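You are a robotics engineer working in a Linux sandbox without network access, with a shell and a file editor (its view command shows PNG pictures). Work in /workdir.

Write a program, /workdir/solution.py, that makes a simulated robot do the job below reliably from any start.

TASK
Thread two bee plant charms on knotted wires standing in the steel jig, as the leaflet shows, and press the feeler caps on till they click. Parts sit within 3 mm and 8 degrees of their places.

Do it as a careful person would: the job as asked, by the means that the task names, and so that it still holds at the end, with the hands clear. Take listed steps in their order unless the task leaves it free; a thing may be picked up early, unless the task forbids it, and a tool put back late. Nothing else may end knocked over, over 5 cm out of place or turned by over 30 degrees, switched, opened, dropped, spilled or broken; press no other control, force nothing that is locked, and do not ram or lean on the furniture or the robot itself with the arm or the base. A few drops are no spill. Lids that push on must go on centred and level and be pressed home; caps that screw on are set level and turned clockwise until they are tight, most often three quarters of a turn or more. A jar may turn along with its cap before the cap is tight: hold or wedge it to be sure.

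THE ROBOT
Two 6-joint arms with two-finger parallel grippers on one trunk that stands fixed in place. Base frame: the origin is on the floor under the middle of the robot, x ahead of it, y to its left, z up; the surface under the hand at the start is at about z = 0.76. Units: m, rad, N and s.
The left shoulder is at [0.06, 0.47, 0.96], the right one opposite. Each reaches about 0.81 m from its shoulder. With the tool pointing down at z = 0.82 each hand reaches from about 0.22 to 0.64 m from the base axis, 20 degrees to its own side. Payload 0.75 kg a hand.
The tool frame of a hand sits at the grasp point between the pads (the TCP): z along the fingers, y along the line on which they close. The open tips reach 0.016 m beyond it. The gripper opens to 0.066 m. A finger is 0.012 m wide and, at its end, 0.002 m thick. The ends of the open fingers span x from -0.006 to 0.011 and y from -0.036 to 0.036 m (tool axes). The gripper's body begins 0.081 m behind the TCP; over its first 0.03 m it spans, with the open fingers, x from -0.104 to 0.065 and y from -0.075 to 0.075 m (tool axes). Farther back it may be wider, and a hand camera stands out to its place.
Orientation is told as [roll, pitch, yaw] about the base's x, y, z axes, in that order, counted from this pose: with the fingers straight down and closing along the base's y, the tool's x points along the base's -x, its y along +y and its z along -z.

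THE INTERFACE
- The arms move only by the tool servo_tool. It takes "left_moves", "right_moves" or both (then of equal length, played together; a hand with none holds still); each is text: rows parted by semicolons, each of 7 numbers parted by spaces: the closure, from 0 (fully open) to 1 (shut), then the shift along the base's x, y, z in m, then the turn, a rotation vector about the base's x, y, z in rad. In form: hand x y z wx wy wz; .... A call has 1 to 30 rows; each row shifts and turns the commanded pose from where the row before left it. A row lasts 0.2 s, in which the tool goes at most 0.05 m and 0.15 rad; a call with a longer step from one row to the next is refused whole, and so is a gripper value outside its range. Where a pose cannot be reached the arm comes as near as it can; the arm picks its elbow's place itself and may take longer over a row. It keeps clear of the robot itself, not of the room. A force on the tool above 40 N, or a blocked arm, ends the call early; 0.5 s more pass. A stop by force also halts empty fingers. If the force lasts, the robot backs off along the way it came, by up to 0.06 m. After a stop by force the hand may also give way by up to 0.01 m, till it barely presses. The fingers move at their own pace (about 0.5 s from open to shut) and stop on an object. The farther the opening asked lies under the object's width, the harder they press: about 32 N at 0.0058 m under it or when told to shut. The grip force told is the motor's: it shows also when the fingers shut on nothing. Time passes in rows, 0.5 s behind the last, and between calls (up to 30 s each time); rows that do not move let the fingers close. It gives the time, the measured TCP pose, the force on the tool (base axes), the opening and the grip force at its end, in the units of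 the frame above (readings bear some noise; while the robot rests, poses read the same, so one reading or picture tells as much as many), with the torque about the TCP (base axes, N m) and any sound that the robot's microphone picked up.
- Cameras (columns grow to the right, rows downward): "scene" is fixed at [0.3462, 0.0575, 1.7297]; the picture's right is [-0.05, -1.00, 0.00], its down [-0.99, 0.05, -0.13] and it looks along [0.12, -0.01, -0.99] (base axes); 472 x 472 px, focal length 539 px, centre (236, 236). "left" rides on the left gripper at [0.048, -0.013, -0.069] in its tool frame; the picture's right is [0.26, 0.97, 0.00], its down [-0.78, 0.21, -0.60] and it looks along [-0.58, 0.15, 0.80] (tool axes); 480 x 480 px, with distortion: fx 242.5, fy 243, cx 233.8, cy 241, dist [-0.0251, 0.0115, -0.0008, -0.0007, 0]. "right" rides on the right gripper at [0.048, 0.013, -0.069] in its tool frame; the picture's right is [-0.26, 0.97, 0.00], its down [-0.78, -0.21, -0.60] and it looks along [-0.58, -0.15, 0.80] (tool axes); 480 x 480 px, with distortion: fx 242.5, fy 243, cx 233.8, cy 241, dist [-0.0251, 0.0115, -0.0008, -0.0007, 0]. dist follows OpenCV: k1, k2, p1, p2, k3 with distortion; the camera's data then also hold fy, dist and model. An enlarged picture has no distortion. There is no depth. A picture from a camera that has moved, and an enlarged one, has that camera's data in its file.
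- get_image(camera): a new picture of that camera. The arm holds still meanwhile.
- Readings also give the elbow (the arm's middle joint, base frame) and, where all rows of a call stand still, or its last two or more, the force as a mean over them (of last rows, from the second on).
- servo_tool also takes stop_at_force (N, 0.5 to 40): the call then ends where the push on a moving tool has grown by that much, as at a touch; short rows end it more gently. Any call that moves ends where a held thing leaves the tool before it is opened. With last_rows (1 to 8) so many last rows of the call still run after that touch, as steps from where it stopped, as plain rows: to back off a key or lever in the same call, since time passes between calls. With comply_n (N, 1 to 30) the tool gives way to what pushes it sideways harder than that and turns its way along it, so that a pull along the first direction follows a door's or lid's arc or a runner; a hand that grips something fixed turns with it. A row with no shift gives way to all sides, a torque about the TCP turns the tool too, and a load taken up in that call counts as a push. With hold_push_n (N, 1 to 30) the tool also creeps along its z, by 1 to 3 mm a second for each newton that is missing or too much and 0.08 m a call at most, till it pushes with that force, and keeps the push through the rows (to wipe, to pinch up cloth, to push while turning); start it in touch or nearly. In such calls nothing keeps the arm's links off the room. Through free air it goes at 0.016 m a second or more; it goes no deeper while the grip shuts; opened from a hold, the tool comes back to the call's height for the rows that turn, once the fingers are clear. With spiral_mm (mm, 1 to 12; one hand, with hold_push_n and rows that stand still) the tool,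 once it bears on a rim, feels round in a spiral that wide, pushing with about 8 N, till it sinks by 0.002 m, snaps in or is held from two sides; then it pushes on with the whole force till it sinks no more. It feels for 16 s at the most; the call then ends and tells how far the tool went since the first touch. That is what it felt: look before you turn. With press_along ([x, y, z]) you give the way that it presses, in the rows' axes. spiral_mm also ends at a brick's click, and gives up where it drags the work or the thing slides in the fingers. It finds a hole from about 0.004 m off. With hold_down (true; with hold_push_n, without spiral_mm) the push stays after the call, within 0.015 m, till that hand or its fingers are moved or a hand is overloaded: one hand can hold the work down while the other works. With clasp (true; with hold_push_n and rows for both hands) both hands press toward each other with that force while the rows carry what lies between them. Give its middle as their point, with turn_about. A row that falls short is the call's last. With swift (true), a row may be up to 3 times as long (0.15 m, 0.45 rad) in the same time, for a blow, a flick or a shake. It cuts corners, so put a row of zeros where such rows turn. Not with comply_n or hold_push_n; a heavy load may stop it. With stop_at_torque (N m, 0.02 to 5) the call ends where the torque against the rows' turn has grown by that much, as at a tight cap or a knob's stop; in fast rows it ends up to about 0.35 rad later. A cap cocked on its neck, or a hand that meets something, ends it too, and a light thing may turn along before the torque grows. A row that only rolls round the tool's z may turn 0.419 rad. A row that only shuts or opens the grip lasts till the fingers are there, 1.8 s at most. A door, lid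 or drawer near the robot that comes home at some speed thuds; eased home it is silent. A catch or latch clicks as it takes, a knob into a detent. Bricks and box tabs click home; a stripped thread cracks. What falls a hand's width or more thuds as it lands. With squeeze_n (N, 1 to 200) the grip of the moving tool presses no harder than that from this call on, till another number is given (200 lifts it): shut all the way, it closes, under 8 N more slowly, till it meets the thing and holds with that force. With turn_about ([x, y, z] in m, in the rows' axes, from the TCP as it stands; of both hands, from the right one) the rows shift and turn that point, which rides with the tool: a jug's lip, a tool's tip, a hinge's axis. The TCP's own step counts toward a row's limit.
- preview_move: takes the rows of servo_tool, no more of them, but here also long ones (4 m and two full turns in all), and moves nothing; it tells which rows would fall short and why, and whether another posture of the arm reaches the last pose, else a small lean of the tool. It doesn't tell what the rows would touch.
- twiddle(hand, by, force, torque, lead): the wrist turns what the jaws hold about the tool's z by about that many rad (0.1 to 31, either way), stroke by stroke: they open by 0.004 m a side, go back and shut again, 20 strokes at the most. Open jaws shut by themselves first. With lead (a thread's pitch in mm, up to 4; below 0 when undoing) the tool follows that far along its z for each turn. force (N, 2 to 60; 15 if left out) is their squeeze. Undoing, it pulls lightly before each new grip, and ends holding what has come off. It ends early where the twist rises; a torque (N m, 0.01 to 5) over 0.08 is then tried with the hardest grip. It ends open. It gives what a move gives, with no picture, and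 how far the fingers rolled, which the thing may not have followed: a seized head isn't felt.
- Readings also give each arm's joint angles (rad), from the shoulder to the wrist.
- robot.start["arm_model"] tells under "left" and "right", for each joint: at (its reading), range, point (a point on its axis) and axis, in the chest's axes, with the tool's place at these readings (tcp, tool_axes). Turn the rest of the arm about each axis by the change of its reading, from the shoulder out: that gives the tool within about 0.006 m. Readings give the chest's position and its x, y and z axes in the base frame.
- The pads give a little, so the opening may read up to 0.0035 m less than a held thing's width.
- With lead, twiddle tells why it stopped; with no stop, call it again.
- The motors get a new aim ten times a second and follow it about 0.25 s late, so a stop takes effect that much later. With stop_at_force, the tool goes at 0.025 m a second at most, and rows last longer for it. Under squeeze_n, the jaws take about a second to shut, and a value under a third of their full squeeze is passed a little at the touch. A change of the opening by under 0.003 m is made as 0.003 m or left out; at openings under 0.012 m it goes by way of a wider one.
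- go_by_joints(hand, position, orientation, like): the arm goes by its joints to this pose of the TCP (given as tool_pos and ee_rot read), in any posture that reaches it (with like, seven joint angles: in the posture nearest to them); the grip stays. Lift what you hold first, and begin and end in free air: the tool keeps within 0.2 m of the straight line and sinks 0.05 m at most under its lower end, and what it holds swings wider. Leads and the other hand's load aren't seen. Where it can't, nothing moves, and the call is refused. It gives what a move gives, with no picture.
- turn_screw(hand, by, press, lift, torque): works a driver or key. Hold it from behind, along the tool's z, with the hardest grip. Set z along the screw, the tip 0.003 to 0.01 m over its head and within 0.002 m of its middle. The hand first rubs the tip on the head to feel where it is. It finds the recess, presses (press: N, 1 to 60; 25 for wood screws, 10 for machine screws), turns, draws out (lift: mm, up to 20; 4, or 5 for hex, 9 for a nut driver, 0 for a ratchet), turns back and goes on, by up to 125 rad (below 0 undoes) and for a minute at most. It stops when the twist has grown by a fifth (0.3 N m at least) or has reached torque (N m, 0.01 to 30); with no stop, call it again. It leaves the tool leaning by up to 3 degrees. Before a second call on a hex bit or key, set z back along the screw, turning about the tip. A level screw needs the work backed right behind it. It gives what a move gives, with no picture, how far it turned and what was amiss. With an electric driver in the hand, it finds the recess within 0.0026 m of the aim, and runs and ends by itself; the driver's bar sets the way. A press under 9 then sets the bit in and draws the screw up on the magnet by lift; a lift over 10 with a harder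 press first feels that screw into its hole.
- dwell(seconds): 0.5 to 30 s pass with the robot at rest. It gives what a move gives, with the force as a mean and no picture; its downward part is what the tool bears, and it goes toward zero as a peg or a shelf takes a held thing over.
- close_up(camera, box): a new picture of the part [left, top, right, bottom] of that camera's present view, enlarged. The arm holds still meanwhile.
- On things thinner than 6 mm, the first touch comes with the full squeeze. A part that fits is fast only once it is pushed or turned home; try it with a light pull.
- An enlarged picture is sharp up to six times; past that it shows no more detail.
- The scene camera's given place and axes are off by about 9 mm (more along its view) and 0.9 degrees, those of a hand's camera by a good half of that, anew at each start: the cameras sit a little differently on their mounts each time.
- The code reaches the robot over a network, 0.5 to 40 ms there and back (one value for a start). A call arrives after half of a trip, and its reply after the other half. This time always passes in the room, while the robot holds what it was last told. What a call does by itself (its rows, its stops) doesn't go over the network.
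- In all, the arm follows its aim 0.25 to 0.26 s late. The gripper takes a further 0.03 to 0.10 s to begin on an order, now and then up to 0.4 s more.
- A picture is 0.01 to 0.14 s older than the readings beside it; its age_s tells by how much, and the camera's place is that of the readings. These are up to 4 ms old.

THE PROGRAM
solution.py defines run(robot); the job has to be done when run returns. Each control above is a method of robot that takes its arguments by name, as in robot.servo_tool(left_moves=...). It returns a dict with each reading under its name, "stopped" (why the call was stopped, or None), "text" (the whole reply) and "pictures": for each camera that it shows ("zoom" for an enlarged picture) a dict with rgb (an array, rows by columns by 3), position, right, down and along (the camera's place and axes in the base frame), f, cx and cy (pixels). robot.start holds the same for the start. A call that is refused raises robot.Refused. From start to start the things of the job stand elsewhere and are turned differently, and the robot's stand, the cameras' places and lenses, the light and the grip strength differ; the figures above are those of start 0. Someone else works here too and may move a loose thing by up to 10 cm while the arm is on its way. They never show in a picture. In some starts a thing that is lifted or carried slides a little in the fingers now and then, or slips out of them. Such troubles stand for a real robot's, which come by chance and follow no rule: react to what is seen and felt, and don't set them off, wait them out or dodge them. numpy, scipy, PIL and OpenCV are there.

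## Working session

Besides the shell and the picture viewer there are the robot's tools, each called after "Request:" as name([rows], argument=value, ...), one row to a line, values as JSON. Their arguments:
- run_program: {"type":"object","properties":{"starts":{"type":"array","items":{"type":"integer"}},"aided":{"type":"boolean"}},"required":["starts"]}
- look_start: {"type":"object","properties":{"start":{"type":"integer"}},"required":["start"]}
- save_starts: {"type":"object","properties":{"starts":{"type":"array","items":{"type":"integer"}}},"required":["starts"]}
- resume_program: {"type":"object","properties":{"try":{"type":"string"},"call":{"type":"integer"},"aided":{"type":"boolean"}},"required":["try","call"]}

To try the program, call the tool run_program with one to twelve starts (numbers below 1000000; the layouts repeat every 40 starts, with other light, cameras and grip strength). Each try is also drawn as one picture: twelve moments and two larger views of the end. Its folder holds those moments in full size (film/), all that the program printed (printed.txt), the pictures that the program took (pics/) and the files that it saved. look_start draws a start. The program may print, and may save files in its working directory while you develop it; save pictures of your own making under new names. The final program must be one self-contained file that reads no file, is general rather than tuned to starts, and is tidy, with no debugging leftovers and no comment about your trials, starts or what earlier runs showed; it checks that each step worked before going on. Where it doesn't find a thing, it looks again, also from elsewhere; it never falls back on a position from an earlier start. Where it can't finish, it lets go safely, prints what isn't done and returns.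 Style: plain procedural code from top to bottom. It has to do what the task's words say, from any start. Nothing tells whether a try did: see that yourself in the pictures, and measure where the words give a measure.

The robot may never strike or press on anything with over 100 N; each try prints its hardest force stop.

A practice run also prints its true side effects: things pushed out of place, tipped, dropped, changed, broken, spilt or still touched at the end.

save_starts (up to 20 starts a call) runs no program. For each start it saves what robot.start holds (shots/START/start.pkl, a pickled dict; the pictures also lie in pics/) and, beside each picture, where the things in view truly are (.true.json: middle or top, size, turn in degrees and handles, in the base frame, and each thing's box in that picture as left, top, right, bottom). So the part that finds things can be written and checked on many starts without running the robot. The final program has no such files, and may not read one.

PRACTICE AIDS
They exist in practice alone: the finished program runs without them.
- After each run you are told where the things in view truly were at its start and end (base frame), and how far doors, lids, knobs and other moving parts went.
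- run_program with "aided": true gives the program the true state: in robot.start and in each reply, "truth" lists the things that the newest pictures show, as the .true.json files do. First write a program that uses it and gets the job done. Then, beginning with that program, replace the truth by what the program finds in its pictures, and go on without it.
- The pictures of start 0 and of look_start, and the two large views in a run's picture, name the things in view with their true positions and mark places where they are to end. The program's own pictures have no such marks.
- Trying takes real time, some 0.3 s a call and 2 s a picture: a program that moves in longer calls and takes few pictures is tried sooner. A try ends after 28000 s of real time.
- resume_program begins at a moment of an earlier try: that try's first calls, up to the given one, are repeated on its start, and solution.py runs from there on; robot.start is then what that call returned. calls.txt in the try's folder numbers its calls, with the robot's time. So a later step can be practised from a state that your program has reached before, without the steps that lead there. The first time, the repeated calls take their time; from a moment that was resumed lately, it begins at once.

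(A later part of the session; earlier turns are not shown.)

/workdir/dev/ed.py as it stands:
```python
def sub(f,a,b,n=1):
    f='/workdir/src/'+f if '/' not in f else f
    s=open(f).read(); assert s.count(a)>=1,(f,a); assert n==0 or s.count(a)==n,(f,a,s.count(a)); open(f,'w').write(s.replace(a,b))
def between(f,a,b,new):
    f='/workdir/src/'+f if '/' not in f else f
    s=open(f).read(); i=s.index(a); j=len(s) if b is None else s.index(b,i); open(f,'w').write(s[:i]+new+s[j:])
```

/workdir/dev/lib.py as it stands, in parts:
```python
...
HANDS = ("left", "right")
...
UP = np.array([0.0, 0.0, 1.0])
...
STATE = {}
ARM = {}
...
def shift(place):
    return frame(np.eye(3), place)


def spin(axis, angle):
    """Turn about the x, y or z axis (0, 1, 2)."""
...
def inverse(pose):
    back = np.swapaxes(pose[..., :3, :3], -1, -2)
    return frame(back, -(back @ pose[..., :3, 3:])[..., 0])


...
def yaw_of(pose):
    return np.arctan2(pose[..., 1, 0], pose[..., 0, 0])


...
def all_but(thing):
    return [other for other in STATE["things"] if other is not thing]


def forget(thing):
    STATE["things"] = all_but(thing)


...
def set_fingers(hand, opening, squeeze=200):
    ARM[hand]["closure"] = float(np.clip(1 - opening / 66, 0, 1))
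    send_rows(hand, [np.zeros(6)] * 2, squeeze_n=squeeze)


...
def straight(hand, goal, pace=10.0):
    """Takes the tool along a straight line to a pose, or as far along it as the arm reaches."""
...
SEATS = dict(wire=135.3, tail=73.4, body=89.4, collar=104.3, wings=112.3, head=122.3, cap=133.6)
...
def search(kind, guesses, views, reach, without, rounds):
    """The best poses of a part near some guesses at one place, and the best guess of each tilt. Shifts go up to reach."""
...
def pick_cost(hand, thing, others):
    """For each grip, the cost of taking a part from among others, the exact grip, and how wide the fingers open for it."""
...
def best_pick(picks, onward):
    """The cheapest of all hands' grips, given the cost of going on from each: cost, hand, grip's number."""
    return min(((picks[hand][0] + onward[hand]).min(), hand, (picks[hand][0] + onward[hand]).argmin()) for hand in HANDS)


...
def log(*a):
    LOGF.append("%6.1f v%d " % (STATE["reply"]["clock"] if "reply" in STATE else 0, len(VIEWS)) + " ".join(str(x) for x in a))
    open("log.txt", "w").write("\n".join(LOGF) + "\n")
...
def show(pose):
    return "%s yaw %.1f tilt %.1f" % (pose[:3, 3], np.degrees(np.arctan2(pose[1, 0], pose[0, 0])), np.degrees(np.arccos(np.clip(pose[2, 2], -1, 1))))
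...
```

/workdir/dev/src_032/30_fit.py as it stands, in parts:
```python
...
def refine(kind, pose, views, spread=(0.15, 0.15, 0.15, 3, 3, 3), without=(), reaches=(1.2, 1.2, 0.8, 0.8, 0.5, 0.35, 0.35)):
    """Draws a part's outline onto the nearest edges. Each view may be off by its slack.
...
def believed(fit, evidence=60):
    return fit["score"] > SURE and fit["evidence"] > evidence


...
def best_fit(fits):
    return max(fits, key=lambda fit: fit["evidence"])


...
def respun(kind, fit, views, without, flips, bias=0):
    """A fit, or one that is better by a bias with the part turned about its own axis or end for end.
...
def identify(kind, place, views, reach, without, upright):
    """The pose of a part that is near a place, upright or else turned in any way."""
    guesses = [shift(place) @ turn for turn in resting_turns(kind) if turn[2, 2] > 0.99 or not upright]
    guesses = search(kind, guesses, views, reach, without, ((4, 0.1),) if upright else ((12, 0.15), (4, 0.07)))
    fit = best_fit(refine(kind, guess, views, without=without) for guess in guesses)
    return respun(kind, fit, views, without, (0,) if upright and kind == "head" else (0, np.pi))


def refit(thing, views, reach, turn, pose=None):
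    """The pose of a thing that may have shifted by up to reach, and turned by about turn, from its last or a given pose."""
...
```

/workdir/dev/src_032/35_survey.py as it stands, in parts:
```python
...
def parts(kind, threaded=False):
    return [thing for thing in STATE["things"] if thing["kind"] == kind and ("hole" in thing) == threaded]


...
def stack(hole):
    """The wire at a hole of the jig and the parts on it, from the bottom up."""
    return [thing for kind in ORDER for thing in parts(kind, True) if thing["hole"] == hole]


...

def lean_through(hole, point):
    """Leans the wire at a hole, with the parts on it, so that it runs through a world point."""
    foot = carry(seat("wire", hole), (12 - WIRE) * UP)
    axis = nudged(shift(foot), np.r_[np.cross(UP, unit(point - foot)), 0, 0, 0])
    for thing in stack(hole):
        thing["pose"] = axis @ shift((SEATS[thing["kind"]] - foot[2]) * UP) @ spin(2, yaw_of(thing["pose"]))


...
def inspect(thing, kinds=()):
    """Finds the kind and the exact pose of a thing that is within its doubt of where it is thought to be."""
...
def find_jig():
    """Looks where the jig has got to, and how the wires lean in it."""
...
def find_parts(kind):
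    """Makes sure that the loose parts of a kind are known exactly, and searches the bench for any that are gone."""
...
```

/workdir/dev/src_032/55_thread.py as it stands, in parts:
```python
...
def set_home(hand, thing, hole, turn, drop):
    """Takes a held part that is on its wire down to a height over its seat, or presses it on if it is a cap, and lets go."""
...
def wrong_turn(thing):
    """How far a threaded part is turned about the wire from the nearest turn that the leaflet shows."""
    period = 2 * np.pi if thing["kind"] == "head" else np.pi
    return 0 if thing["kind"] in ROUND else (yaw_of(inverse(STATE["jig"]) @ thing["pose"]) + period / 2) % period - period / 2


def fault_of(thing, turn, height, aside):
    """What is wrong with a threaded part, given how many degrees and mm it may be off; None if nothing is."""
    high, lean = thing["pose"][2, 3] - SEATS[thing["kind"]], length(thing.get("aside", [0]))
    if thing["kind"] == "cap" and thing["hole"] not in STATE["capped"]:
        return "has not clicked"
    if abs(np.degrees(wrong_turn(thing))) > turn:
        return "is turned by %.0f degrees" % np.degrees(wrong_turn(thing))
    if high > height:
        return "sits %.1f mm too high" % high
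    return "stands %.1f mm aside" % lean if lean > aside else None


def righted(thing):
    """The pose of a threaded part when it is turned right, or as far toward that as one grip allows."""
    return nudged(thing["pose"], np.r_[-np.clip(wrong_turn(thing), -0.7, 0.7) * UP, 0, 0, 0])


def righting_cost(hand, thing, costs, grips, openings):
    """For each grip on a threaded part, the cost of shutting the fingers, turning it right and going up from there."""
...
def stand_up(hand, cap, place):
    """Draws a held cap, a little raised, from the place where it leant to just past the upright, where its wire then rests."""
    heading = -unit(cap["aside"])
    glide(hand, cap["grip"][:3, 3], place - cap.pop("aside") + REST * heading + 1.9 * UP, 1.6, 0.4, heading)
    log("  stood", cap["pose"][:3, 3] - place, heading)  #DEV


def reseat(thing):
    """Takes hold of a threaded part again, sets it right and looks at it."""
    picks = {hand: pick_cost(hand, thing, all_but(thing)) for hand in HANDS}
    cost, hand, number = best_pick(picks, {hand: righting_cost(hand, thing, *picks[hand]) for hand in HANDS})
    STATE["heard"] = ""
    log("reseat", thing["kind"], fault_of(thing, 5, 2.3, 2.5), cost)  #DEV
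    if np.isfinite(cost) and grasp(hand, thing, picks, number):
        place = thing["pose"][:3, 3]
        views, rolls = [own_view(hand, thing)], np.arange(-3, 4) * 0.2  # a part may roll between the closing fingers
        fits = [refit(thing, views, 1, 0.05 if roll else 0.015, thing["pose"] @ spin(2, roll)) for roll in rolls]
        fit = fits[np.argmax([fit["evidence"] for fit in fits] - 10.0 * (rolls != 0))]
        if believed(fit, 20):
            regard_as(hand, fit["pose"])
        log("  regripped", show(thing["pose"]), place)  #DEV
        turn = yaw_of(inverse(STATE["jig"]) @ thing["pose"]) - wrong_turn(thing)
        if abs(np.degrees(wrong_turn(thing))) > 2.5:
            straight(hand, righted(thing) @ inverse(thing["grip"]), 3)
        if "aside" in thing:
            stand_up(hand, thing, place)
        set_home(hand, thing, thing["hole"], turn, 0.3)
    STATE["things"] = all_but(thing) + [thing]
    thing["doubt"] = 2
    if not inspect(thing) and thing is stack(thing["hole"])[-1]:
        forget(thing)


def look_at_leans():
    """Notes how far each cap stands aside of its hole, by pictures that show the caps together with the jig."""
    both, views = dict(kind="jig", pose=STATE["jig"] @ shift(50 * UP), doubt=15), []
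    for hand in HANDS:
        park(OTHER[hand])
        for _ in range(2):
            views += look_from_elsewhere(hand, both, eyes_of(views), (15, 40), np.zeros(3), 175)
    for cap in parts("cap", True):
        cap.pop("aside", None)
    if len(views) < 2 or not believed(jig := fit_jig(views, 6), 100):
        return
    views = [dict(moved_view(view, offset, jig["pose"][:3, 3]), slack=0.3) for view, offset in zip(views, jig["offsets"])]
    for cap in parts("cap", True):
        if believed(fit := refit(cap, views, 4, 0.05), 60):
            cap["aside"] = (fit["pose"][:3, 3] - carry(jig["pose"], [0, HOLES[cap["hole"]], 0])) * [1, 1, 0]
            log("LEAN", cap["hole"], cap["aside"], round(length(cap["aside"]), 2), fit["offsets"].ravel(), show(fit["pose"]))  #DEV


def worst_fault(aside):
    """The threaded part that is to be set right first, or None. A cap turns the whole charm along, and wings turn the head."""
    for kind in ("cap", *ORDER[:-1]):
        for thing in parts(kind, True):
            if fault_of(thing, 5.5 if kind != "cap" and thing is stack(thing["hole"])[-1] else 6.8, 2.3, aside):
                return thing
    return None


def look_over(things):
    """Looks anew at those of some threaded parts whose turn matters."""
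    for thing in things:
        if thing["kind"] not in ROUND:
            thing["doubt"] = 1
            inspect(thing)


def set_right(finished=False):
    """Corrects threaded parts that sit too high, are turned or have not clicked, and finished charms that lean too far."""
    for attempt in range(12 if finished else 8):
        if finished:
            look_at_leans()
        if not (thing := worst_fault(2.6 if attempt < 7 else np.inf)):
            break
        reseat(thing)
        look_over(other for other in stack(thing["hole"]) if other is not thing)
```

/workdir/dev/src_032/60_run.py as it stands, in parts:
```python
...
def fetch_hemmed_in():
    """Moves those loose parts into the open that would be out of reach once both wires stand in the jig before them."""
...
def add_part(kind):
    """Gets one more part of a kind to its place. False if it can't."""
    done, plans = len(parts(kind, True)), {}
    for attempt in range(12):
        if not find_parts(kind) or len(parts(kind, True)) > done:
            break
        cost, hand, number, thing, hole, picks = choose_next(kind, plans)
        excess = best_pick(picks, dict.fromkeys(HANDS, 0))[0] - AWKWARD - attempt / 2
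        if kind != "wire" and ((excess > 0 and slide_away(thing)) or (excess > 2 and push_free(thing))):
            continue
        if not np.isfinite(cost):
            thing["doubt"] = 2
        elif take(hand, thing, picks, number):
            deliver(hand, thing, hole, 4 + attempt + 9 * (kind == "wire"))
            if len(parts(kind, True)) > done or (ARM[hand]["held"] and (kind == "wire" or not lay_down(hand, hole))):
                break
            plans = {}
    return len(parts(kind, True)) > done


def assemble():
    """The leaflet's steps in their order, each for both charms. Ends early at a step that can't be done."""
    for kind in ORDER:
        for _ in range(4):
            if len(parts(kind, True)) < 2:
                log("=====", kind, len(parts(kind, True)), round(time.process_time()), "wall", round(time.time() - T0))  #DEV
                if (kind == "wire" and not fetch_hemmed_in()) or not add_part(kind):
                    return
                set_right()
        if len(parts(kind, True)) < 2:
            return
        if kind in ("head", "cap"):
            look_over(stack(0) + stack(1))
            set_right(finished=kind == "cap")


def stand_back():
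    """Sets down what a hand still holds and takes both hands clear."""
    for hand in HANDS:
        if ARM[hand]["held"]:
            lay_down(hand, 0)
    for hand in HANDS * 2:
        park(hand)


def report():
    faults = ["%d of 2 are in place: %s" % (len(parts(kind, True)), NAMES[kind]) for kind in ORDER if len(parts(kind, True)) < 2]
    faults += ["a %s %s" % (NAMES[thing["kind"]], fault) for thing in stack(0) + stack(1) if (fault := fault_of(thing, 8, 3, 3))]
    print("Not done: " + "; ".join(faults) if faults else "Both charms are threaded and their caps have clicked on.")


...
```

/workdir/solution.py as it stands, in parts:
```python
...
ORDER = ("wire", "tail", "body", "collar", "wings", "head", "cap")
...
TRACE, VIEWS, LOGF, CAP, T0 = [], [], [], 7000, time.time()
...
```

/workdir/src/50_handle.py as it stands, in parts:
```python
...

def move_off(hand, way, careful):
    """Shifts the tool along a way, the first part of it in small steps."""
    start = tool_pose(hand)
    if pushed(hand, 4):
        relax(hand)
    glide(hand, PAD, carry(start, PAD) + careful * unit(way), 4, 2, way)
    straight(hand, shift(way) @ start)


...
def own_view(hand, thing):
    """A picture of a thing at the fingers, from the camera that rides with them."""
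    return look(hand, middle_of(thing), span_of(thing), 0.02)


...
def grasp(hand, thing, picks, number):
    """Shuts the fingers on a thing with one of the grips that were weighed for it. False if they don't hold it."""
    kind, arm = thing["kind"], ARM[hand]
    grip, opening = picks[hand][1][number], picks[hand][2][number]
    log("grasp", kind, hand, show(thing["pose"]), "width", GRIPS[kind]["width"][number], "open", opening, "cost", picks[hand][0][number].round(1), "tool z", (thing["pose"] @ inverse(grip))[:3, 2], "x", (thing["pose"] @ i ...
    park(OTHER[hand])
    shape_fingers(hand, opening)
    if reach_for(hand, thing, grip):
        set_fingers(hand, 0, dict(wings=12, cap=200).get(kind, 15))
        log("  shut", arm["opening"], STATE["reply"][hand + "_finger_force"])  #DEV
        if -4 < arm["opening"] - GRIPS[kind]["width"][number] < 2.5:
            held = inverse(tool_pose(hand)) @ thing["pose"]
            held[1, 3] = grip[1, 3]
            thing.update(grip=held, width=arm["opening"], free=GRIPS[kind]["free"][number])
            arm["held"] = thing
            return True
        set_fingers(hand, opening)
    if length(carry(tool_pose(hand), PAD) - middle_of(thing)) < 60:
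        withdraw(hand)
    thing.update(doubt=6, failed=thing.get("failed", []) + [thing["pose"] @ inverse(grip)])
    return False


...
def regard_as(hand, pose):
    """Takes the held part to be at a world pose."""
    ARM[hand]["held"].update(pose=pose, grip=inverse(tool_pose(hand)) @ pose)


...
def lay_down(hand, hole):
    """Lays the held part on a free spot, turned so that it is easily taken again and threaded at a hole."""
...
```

```bash
cd /workdir; python - <<'E'
import re,glob,numpy as np,collections
S=dict(tail=73.4,wings=112.3,head=122.3,cap=133.6)
C=collections.Counter(); 
for f in sorted(glob.glob('runs/03[0-2]_start*/log.txt')):
    for l in open(f):
        m=re.search(r' inspect (tail|wings|cap|head) \[([^\]]*)\] yaw (\S+) tilt (\S+)',l)
        if m:
            p=np.array(m[2].split(),float)
            if abs(p[2]-S[m[1]])<8:
                C[m[1]]+=1
                if float(m[4])>10: print(f,l[:170].rstrip())
print(C)
E
```

```text
runs/030_start21/log.txt 2614.4 v273 inspect head [ 11.29 -37.31 121.78] yaw 2.2 tilt 165.1 0.83 [0.84 0.8 ] 124 [43. 18.  0. 30. 34.]
runs/030_start21/log.txt 2648.4 v279 inspect head [  9.19  33.29 121.21] yaw 0.3 tilt 163.1 0.8 [0.88 0.68] 97 [40.  8.  0. 18. 31.]
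runs/030_start27/log.txt 2911.3 v273 inspect head [ 12.99  33.8  122.02] yaw 16.6 tilt 162.6 0.85 [0.91 0.78] 127 [49.  3.  9. 37. 28.]
runs/032_start51/log.txt 3794.0 v401 inspect head [ 10.26 -38.29 125.71] yaw 94.6 tilt 41.6 0.45 [0.52 0.28] 21 [11.  0.  4.  1.  5.] [0. 0.]
runs/032_start71/log.txt 2596.2 v267 inspect head [ 14.97  35.31 121.51] yaw 5.7 tilt 12.4 0.78 [0.82 0.72] 148 [45.  0.  7. 30. 27.] [38. 54.]
runs/032_start71/log.txt 2646.5 v272 inspect head [ 10.75  34.85 121.22] yaw 0.3 tilt 14.1 0.76 [0.79 0.71] 146 [47.  0.  2. 32. 23.] [42. 47.]
runs/032_start71/log.txt 2704.9 v278 inspect head [ 11.02  34.93 121.24] yaw -0.3 tilt 15.0 0.78 [0.84 0.69] 147 [47.  0.  7. 22. 31.] [40. 54.]
runs/032_start71/log.txt 3158.2 v323 inspect head [ 11.09  35.12 120.97] yaw -0.1 tilt 12.9 0.81 [0.85 0.75] 157 [41.  0. 11. 28. 34.] [43. 65.]
runs/032_start71/log.txt 3342.7 v344 inspect head [ 16.12  38.3  121.49] yaw 0.1 tilt 14.0 0.76 [0.75 0.75] 139 [39.  0.  9. 27. 24.] [40. 59.]
runs/032_start71/log.txt 3482.2 v357 inspect head [ 13.71  34.17 120.69] yaw -1.6 tilt 13.2 0.79 [0.83 0.73] 142 [35.  0. 11. 31. 23.] [42. 53.]
Counter({'wings': 235, 'head': 235, 'cap': 174, 'tail': 48})
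```

```bash
cd /workdir/dev; python - <<'E'
from ed import *
sub('30_fit.py','''    return respun(kind, fit, views, without, (0,) if upright and kind == "head" else (0, np.pi))
''','''    if not (upright and kind == "head"):
        return respun(kind, fit, views, without, (0, np.pi))
    fit = respun(kind, fit, views, without, (0,))  # a tilted head looks much like one that is upside down
    level = shift(fit["pose"][:3, 3]) @ spin(2, yaw_of(fit["pose"]))
    return fit | best_fit(refine(kind, level @ spin(0, flip), views, (0.02, 0.02, 0.15, 2, 2, 2), without) for flip in (0, np.pi))
''')
sub('35_survey.py','''def lean_through(hole, point):''','''def upside_down(thing):
    return thing["pose"][2, 2] < 0


def lean_through(hole, point):''')
sub('35_survey.py','''        thing["pose"] = axis @ shift((SEATS[thing["kind"]] - foot[2]) * UP) @ spin(2, yaw_of(thing["pose"]))
''','''        turn = spin(2, yaw_of(thing["pose"])) @ spin(0, np.pi * upside_down(thing))
        thing["pose"] = axis @ shift((SEATS[thing["kind"]] - foot[2]) * UP) @ turn
''')
sub('50_handle.py','''        set_fingers(hand, 0, dict(wings=12, cap=200).get(kind, 15))
''','''        set_fingers(hand, 0, dict(wings=12, cap=3 if thing.get("hole") in STATE["capped"] else 200).get(kind, 15))
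''')
sub('55_thread.py','''        return "has not clicked"
''','''        return "has not clicked"
    if upside_down(thing):
        return "is upside down"
''')
sub('55_thread.py','''REST * heading + 1.9 * UP''','''REST * heading + 0.7 * UP''')
between('55_thread.py','def reseat(thing):','def look_at_leans():','''def reseat(hand, thing):
    """Turns a threaded part that was taken hold of again the right way, sets it home and lets go."""
    place, views, rolls = thing["pose"][:3, 3], [own_view(hand, thing)], np.arange(-3, 4) * 0.2  # it may roll between the closing fingers
    fits = [refit(thing, views, 1, 0.05 if roll else 0.015, thing["pose"] @ spin(2, roll)) for roll in rolls]
    fit = fits[np.argmax([fit["evidence"] for fit in fits] - 10.0 * (rolls != 0))]
    if believed(fit, 20):
        regard_as(hand, fit["pose"])
    log("  regripped", show(thing["pose"]), place)  #DEV
    turn = yaw_of(inverse(STATE["jig"]) @ thing["pose"]) - wrong_turn(thing)
    if abs(np.degrees(wrong_turn(thing))) > 2.5:
        straight(hand, righted(thing) @ inverse(thing["grip"]), 3)
    if "aside" in thing:
        stand_up(hand, thing, place)
    set_home(hand, thing, thing["hole"], turn, 0.3)


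def take_off(hand, thing):
    """Draws a held part off its wire and lays it down."""
    rise = SEATS["wire"] + 10 - SEATS[thing["kind"]]
    move_off(hand, (rise + 15) * UP, rise)
    hole = thing.pop("hole")
    log("  taken off", show(thing["pose"]))  #DEV
    if ARM[hand]["held"]:
        lay_down(hand, hole)
    find_jig()


def mend(thing):
    """Takes hold of a threaded part again, and sets it right and looks at it, or takes it off if it is upside down."""
    picks = {hand: pick_cost(hand, thing, all_but(thing)) for hand in HANDS}
    cost, hand, number = best_pick(picks, {hand: righting_cost(hand, thing, *picks[hand]) for hand in HANDS})
    STATE["heard"] = ""
    log("reseat", thing["kind"], fault_of(thing, 5, 2.3, 2.5), cost)  #DEV
    if np.isfinite(cost) and grasp(hand, thing, picks, number):
        if upside_down(thing):
            return take_off(hand, thing)
        reseat(hand, thing)
    STATE["things"] = all_but(thing) + [thing]
    thing["doubt"] = 2
    if not inspect(thing) and thing is stack(thing["hole"])[-1]:
        forget(thing)


''')
sub('55_thread.py','''            if fault_of(thing, 5.5 if kind != "cap" and thing is stack(thing["hole"])[-1] else 6.8, 2.3, aside):
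                return thing
''','''            free = kind != "cap" and thing is stack(thing["hole"])[-1]
            if fault_of(thing, 5.5 if free else 6.8, 2.3, aside) and (free or not upside_down(thing)):
                return thing
''')
sub('55_thread.py','''        if not (thing := worst_fault(2.6 if attempt < 7 else np.inf)):
            break
        reseat(thing)
        look_over(other for other in stack(thing["hole"]) if other is not thing)
''','''        if hands_full() or not (thing := worst_fault(2.6 if attempt < 7 else np.inf)):
            break
        others = [other for other in stack(thing["hole"]) if other is not thing]
        mend(thing)
        look_over(others)
''')
sub('50_handle.py','''def move_off(hand, way, careful):''','''def hands_full():
    return any(ARM[hand]["held"] for hand in HANDS)


def move_off(hand, way, careful):''')
sub('60_run.py','''        if not find_parts(kind) or len(parts(kind, True)) > done:''','''        if hands_full() or not find_parts(kind) or len(parts(kind, True)) > done:''')
E
cat > exp_lean.py <<'E'
def experiment():
    look_at_leans()
    for k in range(8):
        cap = sorted(parts("cap", True), key=lambda c: c["hole"])[k % 2]
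        mend(cap)
        look_at_leans()
    look_over(stack(0) + stack(1))
    look_at_leans()
    stand_back()
    report()
E
python mkres.py 30 20 exp_lean.py; cd ..; ./build.sh dev/exp_res.py; tail -3 runs/030_start20/calls.txt; grep -n "slid\|slide" runs/032_start71/log.txt | cut -c1-120
```

```text
1316 2370.3 s close_up
1317 2377.7 s servo_tool
1318 2379.6 s servo_tool
27: 261.0 v33 slides head [(-0.1, array([-17., -11.])), (0.1, array([-23.,  20.])), (0.2, array([-15.,  13.])), (0.3, ar
775:1777.8 v189 slides wings [(0.7, array([24., 18.])), (0.8, array([16., 12.])), (2.1, array([33., 26.])), (8.4, array(
1018:2278.6 v236 slides head [(-0.9, array([-35., -23.])), (-0.7, array([-25., -16.])), (-0.5, array([-23.,  20.])), (-0
```

Request:
resume_program(try="030_start20", call=1318, aided=true)

```text
start 20: the program ran to its end; ended at 3339 s after 508 calls; force stops 0; side effects: none; picture: runs/033_start20/film.png
truly, at the start (base frame, m): knotted twin wire middle [0.548, 0.046, 0.832], turned -90.0 degrees; tail bead middle [0.445, 0.055, 0.78], turned -90.0 degrees; striped body bead middle [0.402, -0.257, 0.771], turned 12.0 degrees; collar bead middle [0.445, 0.105, 0.779], turned -90.0 degrees; eyelet with wings middle [0.415, 0.19, 0.769], turned 112.0 degrees; eyed head bead middle [0.435, -0.247, 0.776], turned 34.0 degrees; knotted twin wire middle [0.548, -0.146, 0.832], turned -90.0 degrees; tail bead middle [0.445, -0.155, 0.78], turned -90.0 degrees; striped body bead middle [0.483, 0.058, 0.777], turned -159.0 degrees; collar bead middle [0.445, -0.205, 0.779], turned -90.0 degrees; eyelet with wings middle [0.535, -0.268, 0.766], turned -128.0 degrees; eyed head bead middle [0.626, -0.086, 0.766], turned -158.0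 degrees; feeler cap middle [0.354, -0.022, 0.764], turned -44.0 degrees; feeler cap middle [0.413, -0.065, 0.774], turned 18.0 degrees; threading jig middle [0.505, -0.05, 0.784], turned -90.0 degrees; pin board middle [0.495, -0.05, 0.777], turned -90.0 degrees
truly, at the end (base frame, m): knotted twin wire middle [0.504, -0.015, 0.834], turned 155.0 degrees; tail bead middle [0.504, -0.015, 0.833], turned 160.0 degrees; striped body bead middle [0.503, -0.085, 0.848], turned 20.0 degrees; collar bead middle [0.504, -0.014, 0.863], turned -179.0 degrees; eyelet with wings middle [0.504, -0.014, 0.874], turned 86.0 degrees; eyed head bead middle [0.502, -0.085, 0.881], turned -91.0 degrees; knotted twin wire middle [0.503, -0.085, 0.834], turned -94.0 degrees; tail bead middle [0.503, -0.086, 0.833], turned -98.0 degrees; striped body bead middle [0.504, -0.015, 0.848], turned 70.0 degrees; collar bead middle [0.502, -0.085, 0.863], turned -86.0 degrees; eyelet with wings middle [0.502, -0.085, 0.874], turned -91.0 degrees; eyed head bead middle [0.504, -0.014, 0.881], turned -96.0 degrees; feeler cap middle [0.501, -0.085, 0.9], turned 92.0 degrees; feeler cap middle [0.505, -0.013, 0.9], turned 88.0 degrees; vise jaw middle [0.329, 0.47, 0.824], slid to 0.01 (shut 0.0, open 0.03); vise crank middle [0.278, 0.47, 0.792], turned to 900.0 degrees (shut 0.0, open 2690.0)
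truly, parts that move: pliers handle turns from 0 (shut) to 34 (open) degrees: 0 at the start, 0 to 0 on the way, 0 at the end; tool drawer slides from 0 (shut) to 320 (open) mm: 0 at the start, 0 to 0 on the way, 0 at the end; pliers handle turns from 0 (shut) to 23 (open) degrees: 22.6 at the start, 22.6 to 22.6 on the way, 22.6 at the end; vise jaw slides from 0 (shut) to 30 (open) mm: 10 at the start, 10 to 10 on the way, 10 at the end; vise crank turns from 0 (shut) to 2690 (open) degrees: 900 at the start, 900 to 900 on the way, 900 at the end
Both charms are threaded and their caps have clicked on.
```

```bash
cd /workdir; ls runs | tail -4; grep -v "glide\|refit\|  jig\|aligned" runs/033_start20/log.txt | cut -c1-200
```

```text
032_start67
032_start69
032_start71
033_start20
2383.2 v0 KEYS {'truth': [{'name': 'knotted twin wire', 'centre': [0.505, -0.016, 0.834], 'size': [0.005, 0.005, 0.121], 'yaw': 159.0, 'tilt': 2, 'foot_top_z': [0.774, 0.895]}, {'name': 'tail bead', '
2404.5 v4 LEAN 0 [ 3.43 -1.54  0.  ] 3.76 [-0.03  0.08 -0.09 -0.08  0.03 -0.04  0.2   0.04] [ 11.79  32.51 134.14] yaw 2.8 tilt 1.8
2404.5 v4 LEAN 1 [-2.79  0.28  0.  ] 2.8 [-0.34 -0.1  -0.24 -0.18 -0.32 -0.18  0.05 -0.04] [  5.4  -35.67 134.05] yaw -179.4 tilt 1.3
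2404.5 v4 reseat cap stands 3.8 mm aside 0.6041280902327244
2404.5 v4 grasp cap left [ 13.53  33.26 134.86] yaw 2.3 tilt 1.8 width 11 open 20 cost 0.0 tool z [ 0.14 -0.99 -0.02] x [-0.03  0.01 -1.  ]
2435.3 v6   at grip [ 0.32  0.86 -0.15] [-3.8, 2.3, 1.6]
2436.8 v6   shut 10.8 2.7
2436.8 v7   regripped [ 11.48  31.91 135.11] yaw 3.0 tilt 3.7 [ 12.35  32.82 134.82]
2449.3 v7   stood [-4.97  1.87 -2.93] [-0.91  0.41 -0.  ]
2449.3 v7   home [  7.38  34.69 131.9 ] yaw 0.3 tilt 2.5 [4.1, -2.2, 5.4]
2451.4 v7   withdraw [0.09 0.12 0.99] [ 1.12  2.65  4.32  4.24  5.39  7.6   7.68  9.38 15.  ]
2481.8 v9 inspect cap [ 11.04  36.95 134.9 ] yaw -2.4 tilt 1.3 0.88 [0.87 0.87] 131 [45.  0.  6. 10.  8.  9. 27. 27.] [ 0. inf]
2510.1 v13 LEAN 1 [-2.66  0.77  0.  ] 2.77 [ 0.01 -0.1  -0.12  0.13 -0.09 -0.04 -0.05  0.08] [  5.7  -35.43 134.33] yaw -179.3 tilt 1.3
2510.1 v13 LEAN 0 [1.26 2.65 0.  ] 2.93 [-0.03 -0.18  0.27  0.13  0.13  0.02 -0.   -0.02] [  9.61  36.45 134.37] yaw -2.6 tilt 1.4
2510.1 v13 reseat cap stands 2.8 mm aside 0.5408163265308146
2510.1 v13 grasp cap right [  6.53 -35.59 134.38] yaw -179.3 tilt 1.8 width 11 open 20 cost 0.0 tool z [ 0.09  1.   -0.  ] x [ 0.03 -0.01 -1.  ]
2535.0 v15   at grip [0.28 0.55 0.39] [-2.6, -1.8, 2.1]
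2536.7 v15   shut 10.4 15.3
2536.7 v16   regripped [  6.76 -34.98 134.24] yaw -179.1 tilt 1.0 [  6.16 -35.29 134.25]
2544.4 v16   stood [ 3.84 -1.53  1.79] [ 0.96 -0.28 -0.  ]
2544.4 v16   home [ 10.   -36.82 136.04] yaw -178.6 tilt 1.2 [0.9, 0.8, -2.2]
2545.5 v16   withdraw [0. 0. 1.] [ 3.75  4.08  5.2   6.9   7.72  8.19 10.23 14.44 15.  ]
2571.7 v18 inspect cap [ 10.55 -36.52 134.45] yaw 1.3 tilt 0.7 0.87 [0.85 0.86] 125 [44.  0.  6.  9.  7.  9. 25. 26.] [ 0. inf]
2612.7 v22 LEAN 0 [0.97 2.36 0.  ] 2.55 [-0.14 -0.01  0.18 -0.15 -0.1   0.01  0.15  0.07] [  9.7   36.44 134.3 ] yaw -2.7 tilt 1.2
2612.7 v22 LEAN 1 [ 1.72 -1.06  0.  ] 2.02 [ 0.    0.   -0.01 -0.23  0.12 -0.03  0.29  0.03] [ 10.29 -36.97 134.31] yaw 1.5 tilt 0.6
2612.7 v22 reseat cap stands 2.5 mm aside 0.6452372803068557
2612.7 v22 grasp cap left [ 11.04  36.95 134.9 ] yaw -2.4 tilt 1.3 width 11 open 20 cost 0.1 tool z [ 0.06 -0.99 -0.11] x [-0.01  0.11 -0.99]
2643.9 v24   at grip [-0.06  0.38 -0.02] [-2.7, 1.2, 1.8]
2645.4 v24   shut 10.8 3.1
2645.4 v25   regripped [  9.74  36.39 134.85] yaw -2.2 tilt 1.4 [ 10.13  36.63 134.8 ]
2650.4 v25   stood [-2.07 -4.04  0.38] [-0.38 -0.92 -0.  ]
2650.4 v25   home [  8.06  32.59 135.19] yaw -2.1 tilt 1.5 [-3.6, 2.5, 0.7]
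2651.5 v25   withdraw [0.12 0.14 0.98] [ 4.34  4.6   5.1   6.15  7.78  7.76  8.47 12.08 15.  ]
2673.3 v27 inspect cap [ 10.9   31.78 134.65] yaw 176.7 tilt 1.1 0.87 [0.88 0.85] 129 [42.  0.  5. 10. 10.  9. 27. 27.] [ 0. inf]
2710.1 v31 LEAN 1 [ 1.92 -0.81  0.  ] 2.09 [-0.38 -0.39  0.44 -0.07  0.   -0.44 -0.07 -0.05] [ 10.1  -36.73 134.86] yaw 1.6 tilt 0.7
2710.1 v31 LEAN 0 [ 1.68 -1.71  0.  ] 2.4 [-0.21 -0.48  0.4  -0.04  0.05 -0.37  0.06 -0.08] [ 10.19  32.37 135.  ] yaw 176.5 tilt 1.1
2710.1 v31 reseat cap None 0.8442142067706215
2710.1 v31 grasp cap right [ 10.55 -36.52 134.45] yaw 1.3 tilt 0.7 width 11 open 20 cost 0.3 tool z [ 0.45 -0.18 -0.87] x [ 0.8  -0.34  0.49]
2742.8 v33   at grip [ 0.51 -0.11 -0.64] [0.9, 1.3, 0.6]
2744.2 v33   shut 12.0 1.9
2744.2 v34   regripped [  9.36 -38.28 134.43] yaw 6.3 tilt 1.4 [ 10.7  -37.27 134.42]
2752.3 v34   stood [-3.7   1.59  0.37] [-0.92  0.39 -0.  ]
2752.3 v34   home [  7.   -35.68 134.8 ] yaw -0.4 tilt 0.7 [0.5, -0.8, -1.8]
2753.4 v34   withdraw [-0.57  0.59  0.57] [ 3.73  3.98  4.97  5.89  7.49  9.84 13.98 15.   15.  ]
2768.5 v36 inspect cap [  5.83 -35.01 134.37] yaw -167.6 tilt 1.9 0.86 [0.89 0.82] 132 [41.  0.  5. 11. 13. 10. 26. 25.] [ 0. inf]
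2802.8 v40 LEAN 0 [ 1.72 -2.09  0.  ] 2.7 [ 0.1  -0.09  0.25 -0.4  -0.36 -0.06  0.18  0.04] [ 10.45  32.11 134.42] yaw 177.4 tilt 2.1
2802.8 v40 LEAN 1 [-2.2   1.42  0.  ] 2.62 [-0.25  0.05 -0.   -0.35 -0.29 -0.33 -0.02 -0.07] [  6.19 -34.38 134.47] yaw -167.1 tilt 2.0
2802.8 v40 reseat cap stands 2.7 mm aside 0.7676862598986923
2802.8 v40 grasp cap left [ 10.9   31.78 134.65] yaw 176.7 tilt 1.1 width 11 open 20 cost 0.1 tool z [ 0.04 -0.99 -0.15] x [-0.02  0.15 -0.99]
2832.8 v42   at grip [-0.54  0.   -0.15] [-4.8, 2.0, 1.8]
2834.3 v42   shut 10.8 3.6
2834.3 v43   regripped [ 10.8   31.53 135.06] yaw 176.5 tilt 1.4 [ 10.75  31.7  134.92]
2844.0 v43   stood [-1.92  4.12 -1.62] [-0.64  0.77 -0.  ]
2844.0 v43   home [  8.83  35.83 133.3 ] yaw -179.9 tilt 0.8 [3.7, -2.1, 1.7]
2845.2 v43   withdraw [0.1  0.1  0.99] [ 2.57  4.05  4.37  5.11  6.59  7.93  7.88 10.23 15.  ]
2879.3 v45 inspect cap [  8.13  33.   134.93] yaw -2.0 tilt 1.3 0.86 [0.86 0.85] 127 [42.  0.  5.  9.  8.  8. 27. 27.] [ 0. inf]
2919.8 v49 LEAN 1 [-2.65  1.35  0.  ] 2.97 [-0.17 -0.08  0.13  0.18 -0.05 -0.03  0.03  0.09] [  6.35 -34.44 134.26] yaw -167.6 tilt 1.7
2919.8 v49 LEAN 0 [-1.46 -1.07  0.  ] 1.8 [ 0.09 -0.14  0.14  0.14  0.1   0.06 -0.1   0.05] [  7.7   33.15 134.39] yaw -1.8 tilt 2.1
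2919.8 v49 reseat cap is turned by 12 degrees 0.5408163265308146
2919.8 v49 grasp cap right [  5.83 -35.01 134.37] yaw -167.6 tilt 1.9 width 11 open 20 cost 0.0 tool z [-0.11  0.99 -0.02] x [ 0.03 -0.01 -1.  ]
2944.4 v51   at grip [-0.96  0.43 -0.21] [-4.3, -1.6, 2.4]
2945.9 v51   shut 10.8 2.1
2945.9 v52   regripped [  7.17 -34.5  134.06] yaw -167.7 tilt 1.3 [  6.03 -34.8  134.09]
2953.3 v52   stood [ 3.65 -2.67  1.77] [ 0.89 -0.45 -0.  ]
2953.3 v52   home [  9.69 -37.47 135.87] yaw 179.9 tilt 1.7 [-2.9, 0.7, -0.3]
2954.4 v52   withdraw [-0.06 -0.25  0.97] [ 4.75  4.8   5.48  6.72  7.91  7.87  8.86 12.83 15.  ]
2981.5 v54 inspect cap [ 10.04 -36.6  134.57] yaw -176.6 tilt 1.3 0.86 [0.86 0.85] 129 [40.  0.  3.  9. 13. 10. 28. 27.] [ 0. inf]
3017.4 v58 LEAN 0 [-1.69 -1.49  0.  ] 2.26 [-0.25  0.14 -0.01 -0.3   0.11  0.08  0.09 -0.06] [  6.71  32.44 134.3 ] yaw -2.3 tilt 1.8
3017.4 v58 LEAN 1 [ 1.25 -1.59  0.  ] 2.02 [-0.46 -0.07  0.03 -0.24 -0.09 -0.21  0.12 -0.06] [  9.41 -37.66 134.34] yaw -176.4 tilt 1.2
3017.4 v58 reseat cap None 0.78545098141885
3017.4 v58 grasp cap right [  8.13  33.   134.93] yaw -2.0 tilt 1.3 width 11 open 20 cost 0.1 tool z [0.98 0.17 0.02] x [ 0.02  0.01 -1.  ]
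3044.7 v60   at grip [-0.43  0.57 -0.45] [-1.9, -3.8, 3.0]
3046.2 v60   shut 10.8 2.3
3046.2 v61   regripped [  8.06  32.43 134.35] yaw -1.7 tilt 1.6 [  7.98  32.99 134.16]
3052.1 v61   stood [ 2.13  3.66 -0.03] [ 0.75  0.66 -0.  ]
3052.1 v61   home [ 10.1   36.65 134.13] yaw -1.6 tilt 1.9 [-1.5, -2.9, 2.3]
3053.2 v61   withdraw [-0.88 -0.27  0.39] [ 3.42  4.47  4.68  5.01  6.58  9.48 14.31 15.   15.  ]
3075.4 v63 inspect cap [ 10.27  35.95 134.5 ] yaw 178.0 tilt 1.1 0.89 [0.88 0.88] 136 [45.  0.  6. 11. 11.  9. 28. 26.] [ 0. inf]
3106.4 v67 LEAN 1 [ 0.66 -2.12  0.  ] 2.22 [ 0.04  0.03 -0.29 -0.21  0.14 -0.21 -0.05  0.03] [  8.93 -37.89 134.66] yaw -176.9 tilt 1.7
3106.4 v67 LEAN 0 [0.89 1.79 0.  ] 2.0 [ 0.12 -0.31 -0.23 -0.22 -0.22 -0.19 -0.03  0.05] [  9.37  36.01 134.51] yaw 178.7 tilt 0.2
3106.4 v67 reseat cap None 0.8408163265308144
3106.4 v67 grasp cap right [ 10.04 -36.6  134.57] yaw -176.6 tilt 1.3 width 11 open 20 cost 0.3 tool z [-0.    0.28 -0.96] x [0.05 0.96 0.28]
3137.8 v69   at grip [-0.06 -0.74 -0.02] [2.0, 0.9, 1.2]
3139.4 v69   shut 10.8 2.7
3139.4 v70   regripped [  8.99 -36.9  134.3 ] yaw -176.7 tilt 1.4 [  9.32 -37.41 134.75]
3145.5 v70   stood [-2.45  3.76 -1.05] [-0.3   0.96 -0.  ]
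3145.5 v70   home [  6.87 -33.65 133.71] yaw 180.0 tilt 1.8 [-0.4, -0.8, -1.6]
3146.6 v70   withdraw [ 0.03 -0.16  0.99] [ 4.39  4.56  5.37  6.49  7.96  8.13  8.8  12.38 15.  ]
3166.5 v72 inspect cap [  6.49 -35.48 134.15] yaw 2.1 tilt 1.0 0.87 [0.87 0.85] 131 [43.  0.  4. 10. 13.  9. 26. 26.] [ 0. inf]
3205.9 v76 LEAN 0 [0.89 2.03 0.  ] 2.22 [-0.03 -0.26 -0.01  0.26 -0.02 -0.29  0.02 -0.01] [  9.44  36.31 134.45] yaw 177.8 tilt 1.6
3205.9 v76 LEAN 1 [-2.4   1.07  0.  ] 2.62 [-0.04  0.05 -0.17  0.    0.17 -0.    0.22  0.11] [  6.05 -34.65 134.47] yaw 2.6 tilt 1.8
3221.4 v78 inspect wings [  9.39  36.3  111.92] yaw -3.5 tilt 1.0 0.78 [0.88 0.57] 153 [20.  0.  7.  4.  4. 34. 34. 27. 23.] [ 0. inf]
3232.2 v79 fell short left [ 1.04  0.94  0.76 -0.61  1.12  2.52] [ 1.04  0.91  0.83 -0.63  1.07  2.54] clock: 3232.2
left_tool_pos: [0.4744, -0.0308, 0.893]
left_ee_rot: [-0.653, -0.14, 1.351]
left_force: [-4.4, 6.8, 0.0]
left_torque: [0.07, 0.02, 0.0]
left_opening: 0.0657
left_finger_force: 0.0
left_joint angles: [1.04, 0.941, 0.0, 0.757, -0.613, 1.124, 2.524]
left_elbow: [0.2009, 0.2309, 1.0881]
ri
3239.0 v80 inspect head [ 10.35  36.43 121.63] yaw -5.7 tilt 0.3 0.86 [0.89 0.8 ] 156 [45.  0. 13. 34. 22.] [42. 55.]
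3248.3 v82 inspect cap [ 10.42  36.93 134.7 ] yaw 178.2 tilt 1.1 0.89 [0.89 0.88] 133 [45.  0.  6. 10. 10. 10. 26. 27.] [ 0. inf]
3269.8 v84 inspect wings [  7.14 -35.3  111.82] yaw 178.7 tilt 1.5 0.91 [0.93 0.89] 191 [17.  0.  0.  4.  1. 40. 38. 47. 44.] [ 0. inf]
3280.2 v86 inspect head [  7.88 -35.3  121.93] yaw -1.8 tilt 0.7 0.82 [0.86 0.76] 155 [43.  0. 11. 35. 24.] [43. 59.]
3289.9 v88 inspect cap [  7.16 -35.57 134.33] yaw -177.9 tilt 1.5 0.86 [0.84 0.86] 125 [43.  0.  6. 10.  8.  8. 26. 26.] [ 0. inf]
3327.3 v92 LEAN 0 [0.94 2.41 0.  ] 2.58 [ 0.27 -0.3  -0.1   0.1   0.15 -0.28  0.32  0.03] [ 10.01  36.32 134.85] yaw 178.0 tilt 0.5
3327.3 v92 LEAN 1 [-2.43  0.57  0.  ] 2.5 [ 0.02 -0.21 -0.38 -0.18  0.11 -0.25  0.04 -0.25] [  6.22 -35.52 134.74] yaw -177.5 tilt 1.4
```

```bash
cd /workdir/dev; python - <<'E'
from ed import *
between('60_run.py','def assemble():','def stand_back():','''def assemble():
    """The leaflet's steps in their order, each for both charms. Ends early at a step that can't be done."""
    for _ in range(2 * len(ORDER) + 6):
        kind = next((kind for kind in ORDER if len(parts(kind, True)) < 2), None)
        log("=====", kind, round(time.process_time()), "wall", round(time.time() - T0))  #DEV
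        if kind is None or (kind == "wire" and not fetch_hemmed_in()) or not add_part(kind):
            return
        set_right()
        if kind in ("head", "cap") and len(parts(kind, True)) == 2:
            look_over(stack(0) + stack(1))
            set_right(finished=kind == "cap")


''')
sub('55_thread.py','worst_fault(2.6 if attempt < 7 else np.inf)','worst_fault(2.7 if attempt < 7 else np.inf)')
sub('55_thread.py','"""Draws a held cap, a little raised, from the place where it leant to just past the upright, where its wire then rests."""','"""Draws a lightly held cap from the place where it leant to just past the upright, where its wire then rests."""')
sub('55_thread.py','"""Corrects threaded parts that sit too high, are turned or have not clicked, and finished charms that lean too far."""','"""Corrects threaded parts that sit wrongly or have not clicked, and finished charms that lean too far."""')
sub('55_thread.py','"""Turns a threaded part that was taken hold of again the right way, sets it home and lets go."""','"""Turns a threaded part that is held again to where the leaflet shows it, sets it home and lets go."""')
E
cd ..; ./build.sh final; cat dev/lint.py; python dev/lint.py; wc solution.py; awk 'length>150' solution.py | wc -l; grep -n "log(\|DEV\|mark(\|keep(\|TRACE\|pickle\|open(" solution.py; python - <<'E'
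import re
L=open('/workdir/solution.py').read().split('\n')
for i,l in enumerate(L):
    if (l.startswith('def ') or l.startswith('# ----')) and i>3:
        j=i-1; n=0
        while L[j]=='' : n+=1; j-=1
        if n!=2 and not (L[j].startswith('# ----') and n==1): print(i+1,n,l[:60])
print(max(map(len,L)))
E
grep -n "#" solution.py | grep -v "# ------" | cut -c1-190
```

```text
import ast,builtins,sys,symtable
src=open(sys.argv[1] if len(sys.argv)>1 else '/workdir/solution.py').read()
top=symtable.symtable(src,'s','exec'); known={s.get_name() for s in top.get_symbols() if s.is_assigned() or s.is_imported() or s.is_namespace()}|set(dir(builtins)); used=set()
def walk(t):
    for s in t.get_symbols():
        if s.is_referenced() and (s.is_global() or t is top):
            used.add(s.get_name())
            if s.get_name() not in known: print('undefined',s.get_name(),'in',t.get_name())
    for c in t.get_children(): walk(c)
walk(top); print('unused',sorted(known-used-set(dir(builtins))))
unused ['make_grips', 'make_shape', 'run']
  2543  17367 133322 solution.py
4
966:    logs = np.log(cv2.GaussianBlur(rgb, (0, 0), blur) + 10)
1070:        inside, around = np.log(sample(view["rgb"], pixels).mean(-1) + 10).reshape(2, -1)
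1411:    tones = np.log(cv2.GaussianBlur(view["rgb"], (0, 0), 0.5) + 10) @ np.float32([[0.33, 0.5], [0.33, 0.5], [0.33, -1]])
2085 0 # ----------------------------------------------------------
154
18:# What is known of the robot and the bench; run() fills it.
93:# The elbow stays bent and the wrist keeps to one side of its straight position.
96:# Half the play of each joint: how far its aim can run ahead before friction lets it follow.
98:TREMOR = np.array([0.9, 1.3, 2.2, 1.6, 1.3, 2.0]) * 1e-3  # the scatter of the motors' aims
99:STIFFNESS = np.array([200.0, 260.0, 280.0, 70.0, 125.0, 70.0]) * 1e3  # N mm for each rad
326:TIP = 16.3  # the fingers end this far beyond the tool's origin
327:PAD = np.array([4.0, 0.0, 13.0])  # where they hold small things
333:RAISED = np.outer([0, 0.05, 0.12, 0.22, 0.35], np.eye(6)[1])  # lifts of the whole arm at the shoulder
807:ROUND = ORDER[:4]  # parts that may sit at any turn about the wire
808:# Height of each part's origin in the finished charm.
810:# Each part has its own frame: origin in the middle of its bead, z along the hole. The finished
811:# charm has every part's axes parallel to the world's. Profiles list (z, radius) from the bottom up.
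825:EYE_GAP = 0.96  # the turn about the wire from one of a head's eyes to the other
827:MOUTH = 1.87  # radius of a hole at the bead's face
828:HOLES, COUNTERSINK = (35.0, -35.0), 2.6  # the holes lie along the jig's y
829:WIRE, KNOT = 121.0, (-71.8, -66.9)  # the wire's frame lies at its top
830:# How an outline's inside differs from its outside in (brightness, warmth). Small numbers ask for
831:# a strong edge, and zeros stand for any way.
929:    found[1][2, 3] += 0.5  # so that the jig doesn't hide its own top
951:CHANCE, SURE = 0.3, 0.55  # the edge scores that clutter reaches, and from which a fit is believed
1176:    fit = respun(kind, fit, views, without, (0,))  # a tilted head looks much like one that is upside down
1257:TABLE = np.array([[-160.0, -380.0], [195.0, 380.0]])  # the part of the table that is searched
1503:DROPS = dict(wire=0, tail=12, body=12, collar=12, wings=2.5, head=4, cap=0)  # how far above its seat each part is let go
1504:# How each part rests on a flat surface: its tilt and its turn about its own axis in degrees, and the height of its origin.
1508:# Places of a part between the pads, from their middle, each with its cost.
1511:RELAY = 3.0  # the cost of laying a part down and taking it anew
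1602:            if kind == "cap":  # fingers that reach below a cap would come to bear on the head bead
1975:SLIDE = 37.0  # the board stays within this distance of where it was found
1976:GIVE = 7.0  # how much less the board slides than the joints tell, as the arm bends
2087:REST = 1.7  # how far a cap stands aside when its wire's foot is in the middle of the jig's hole, which has some play
2279:    place, views, rolls = thing["pose"][:3, 3], [own_view(hand, thing)], np.arange(-3, 4) * 0.2  # it may roll between the closing fingers
2367:AWKWARD = 3.5  # the cost from which a grip is too narrow or strained to count on
```

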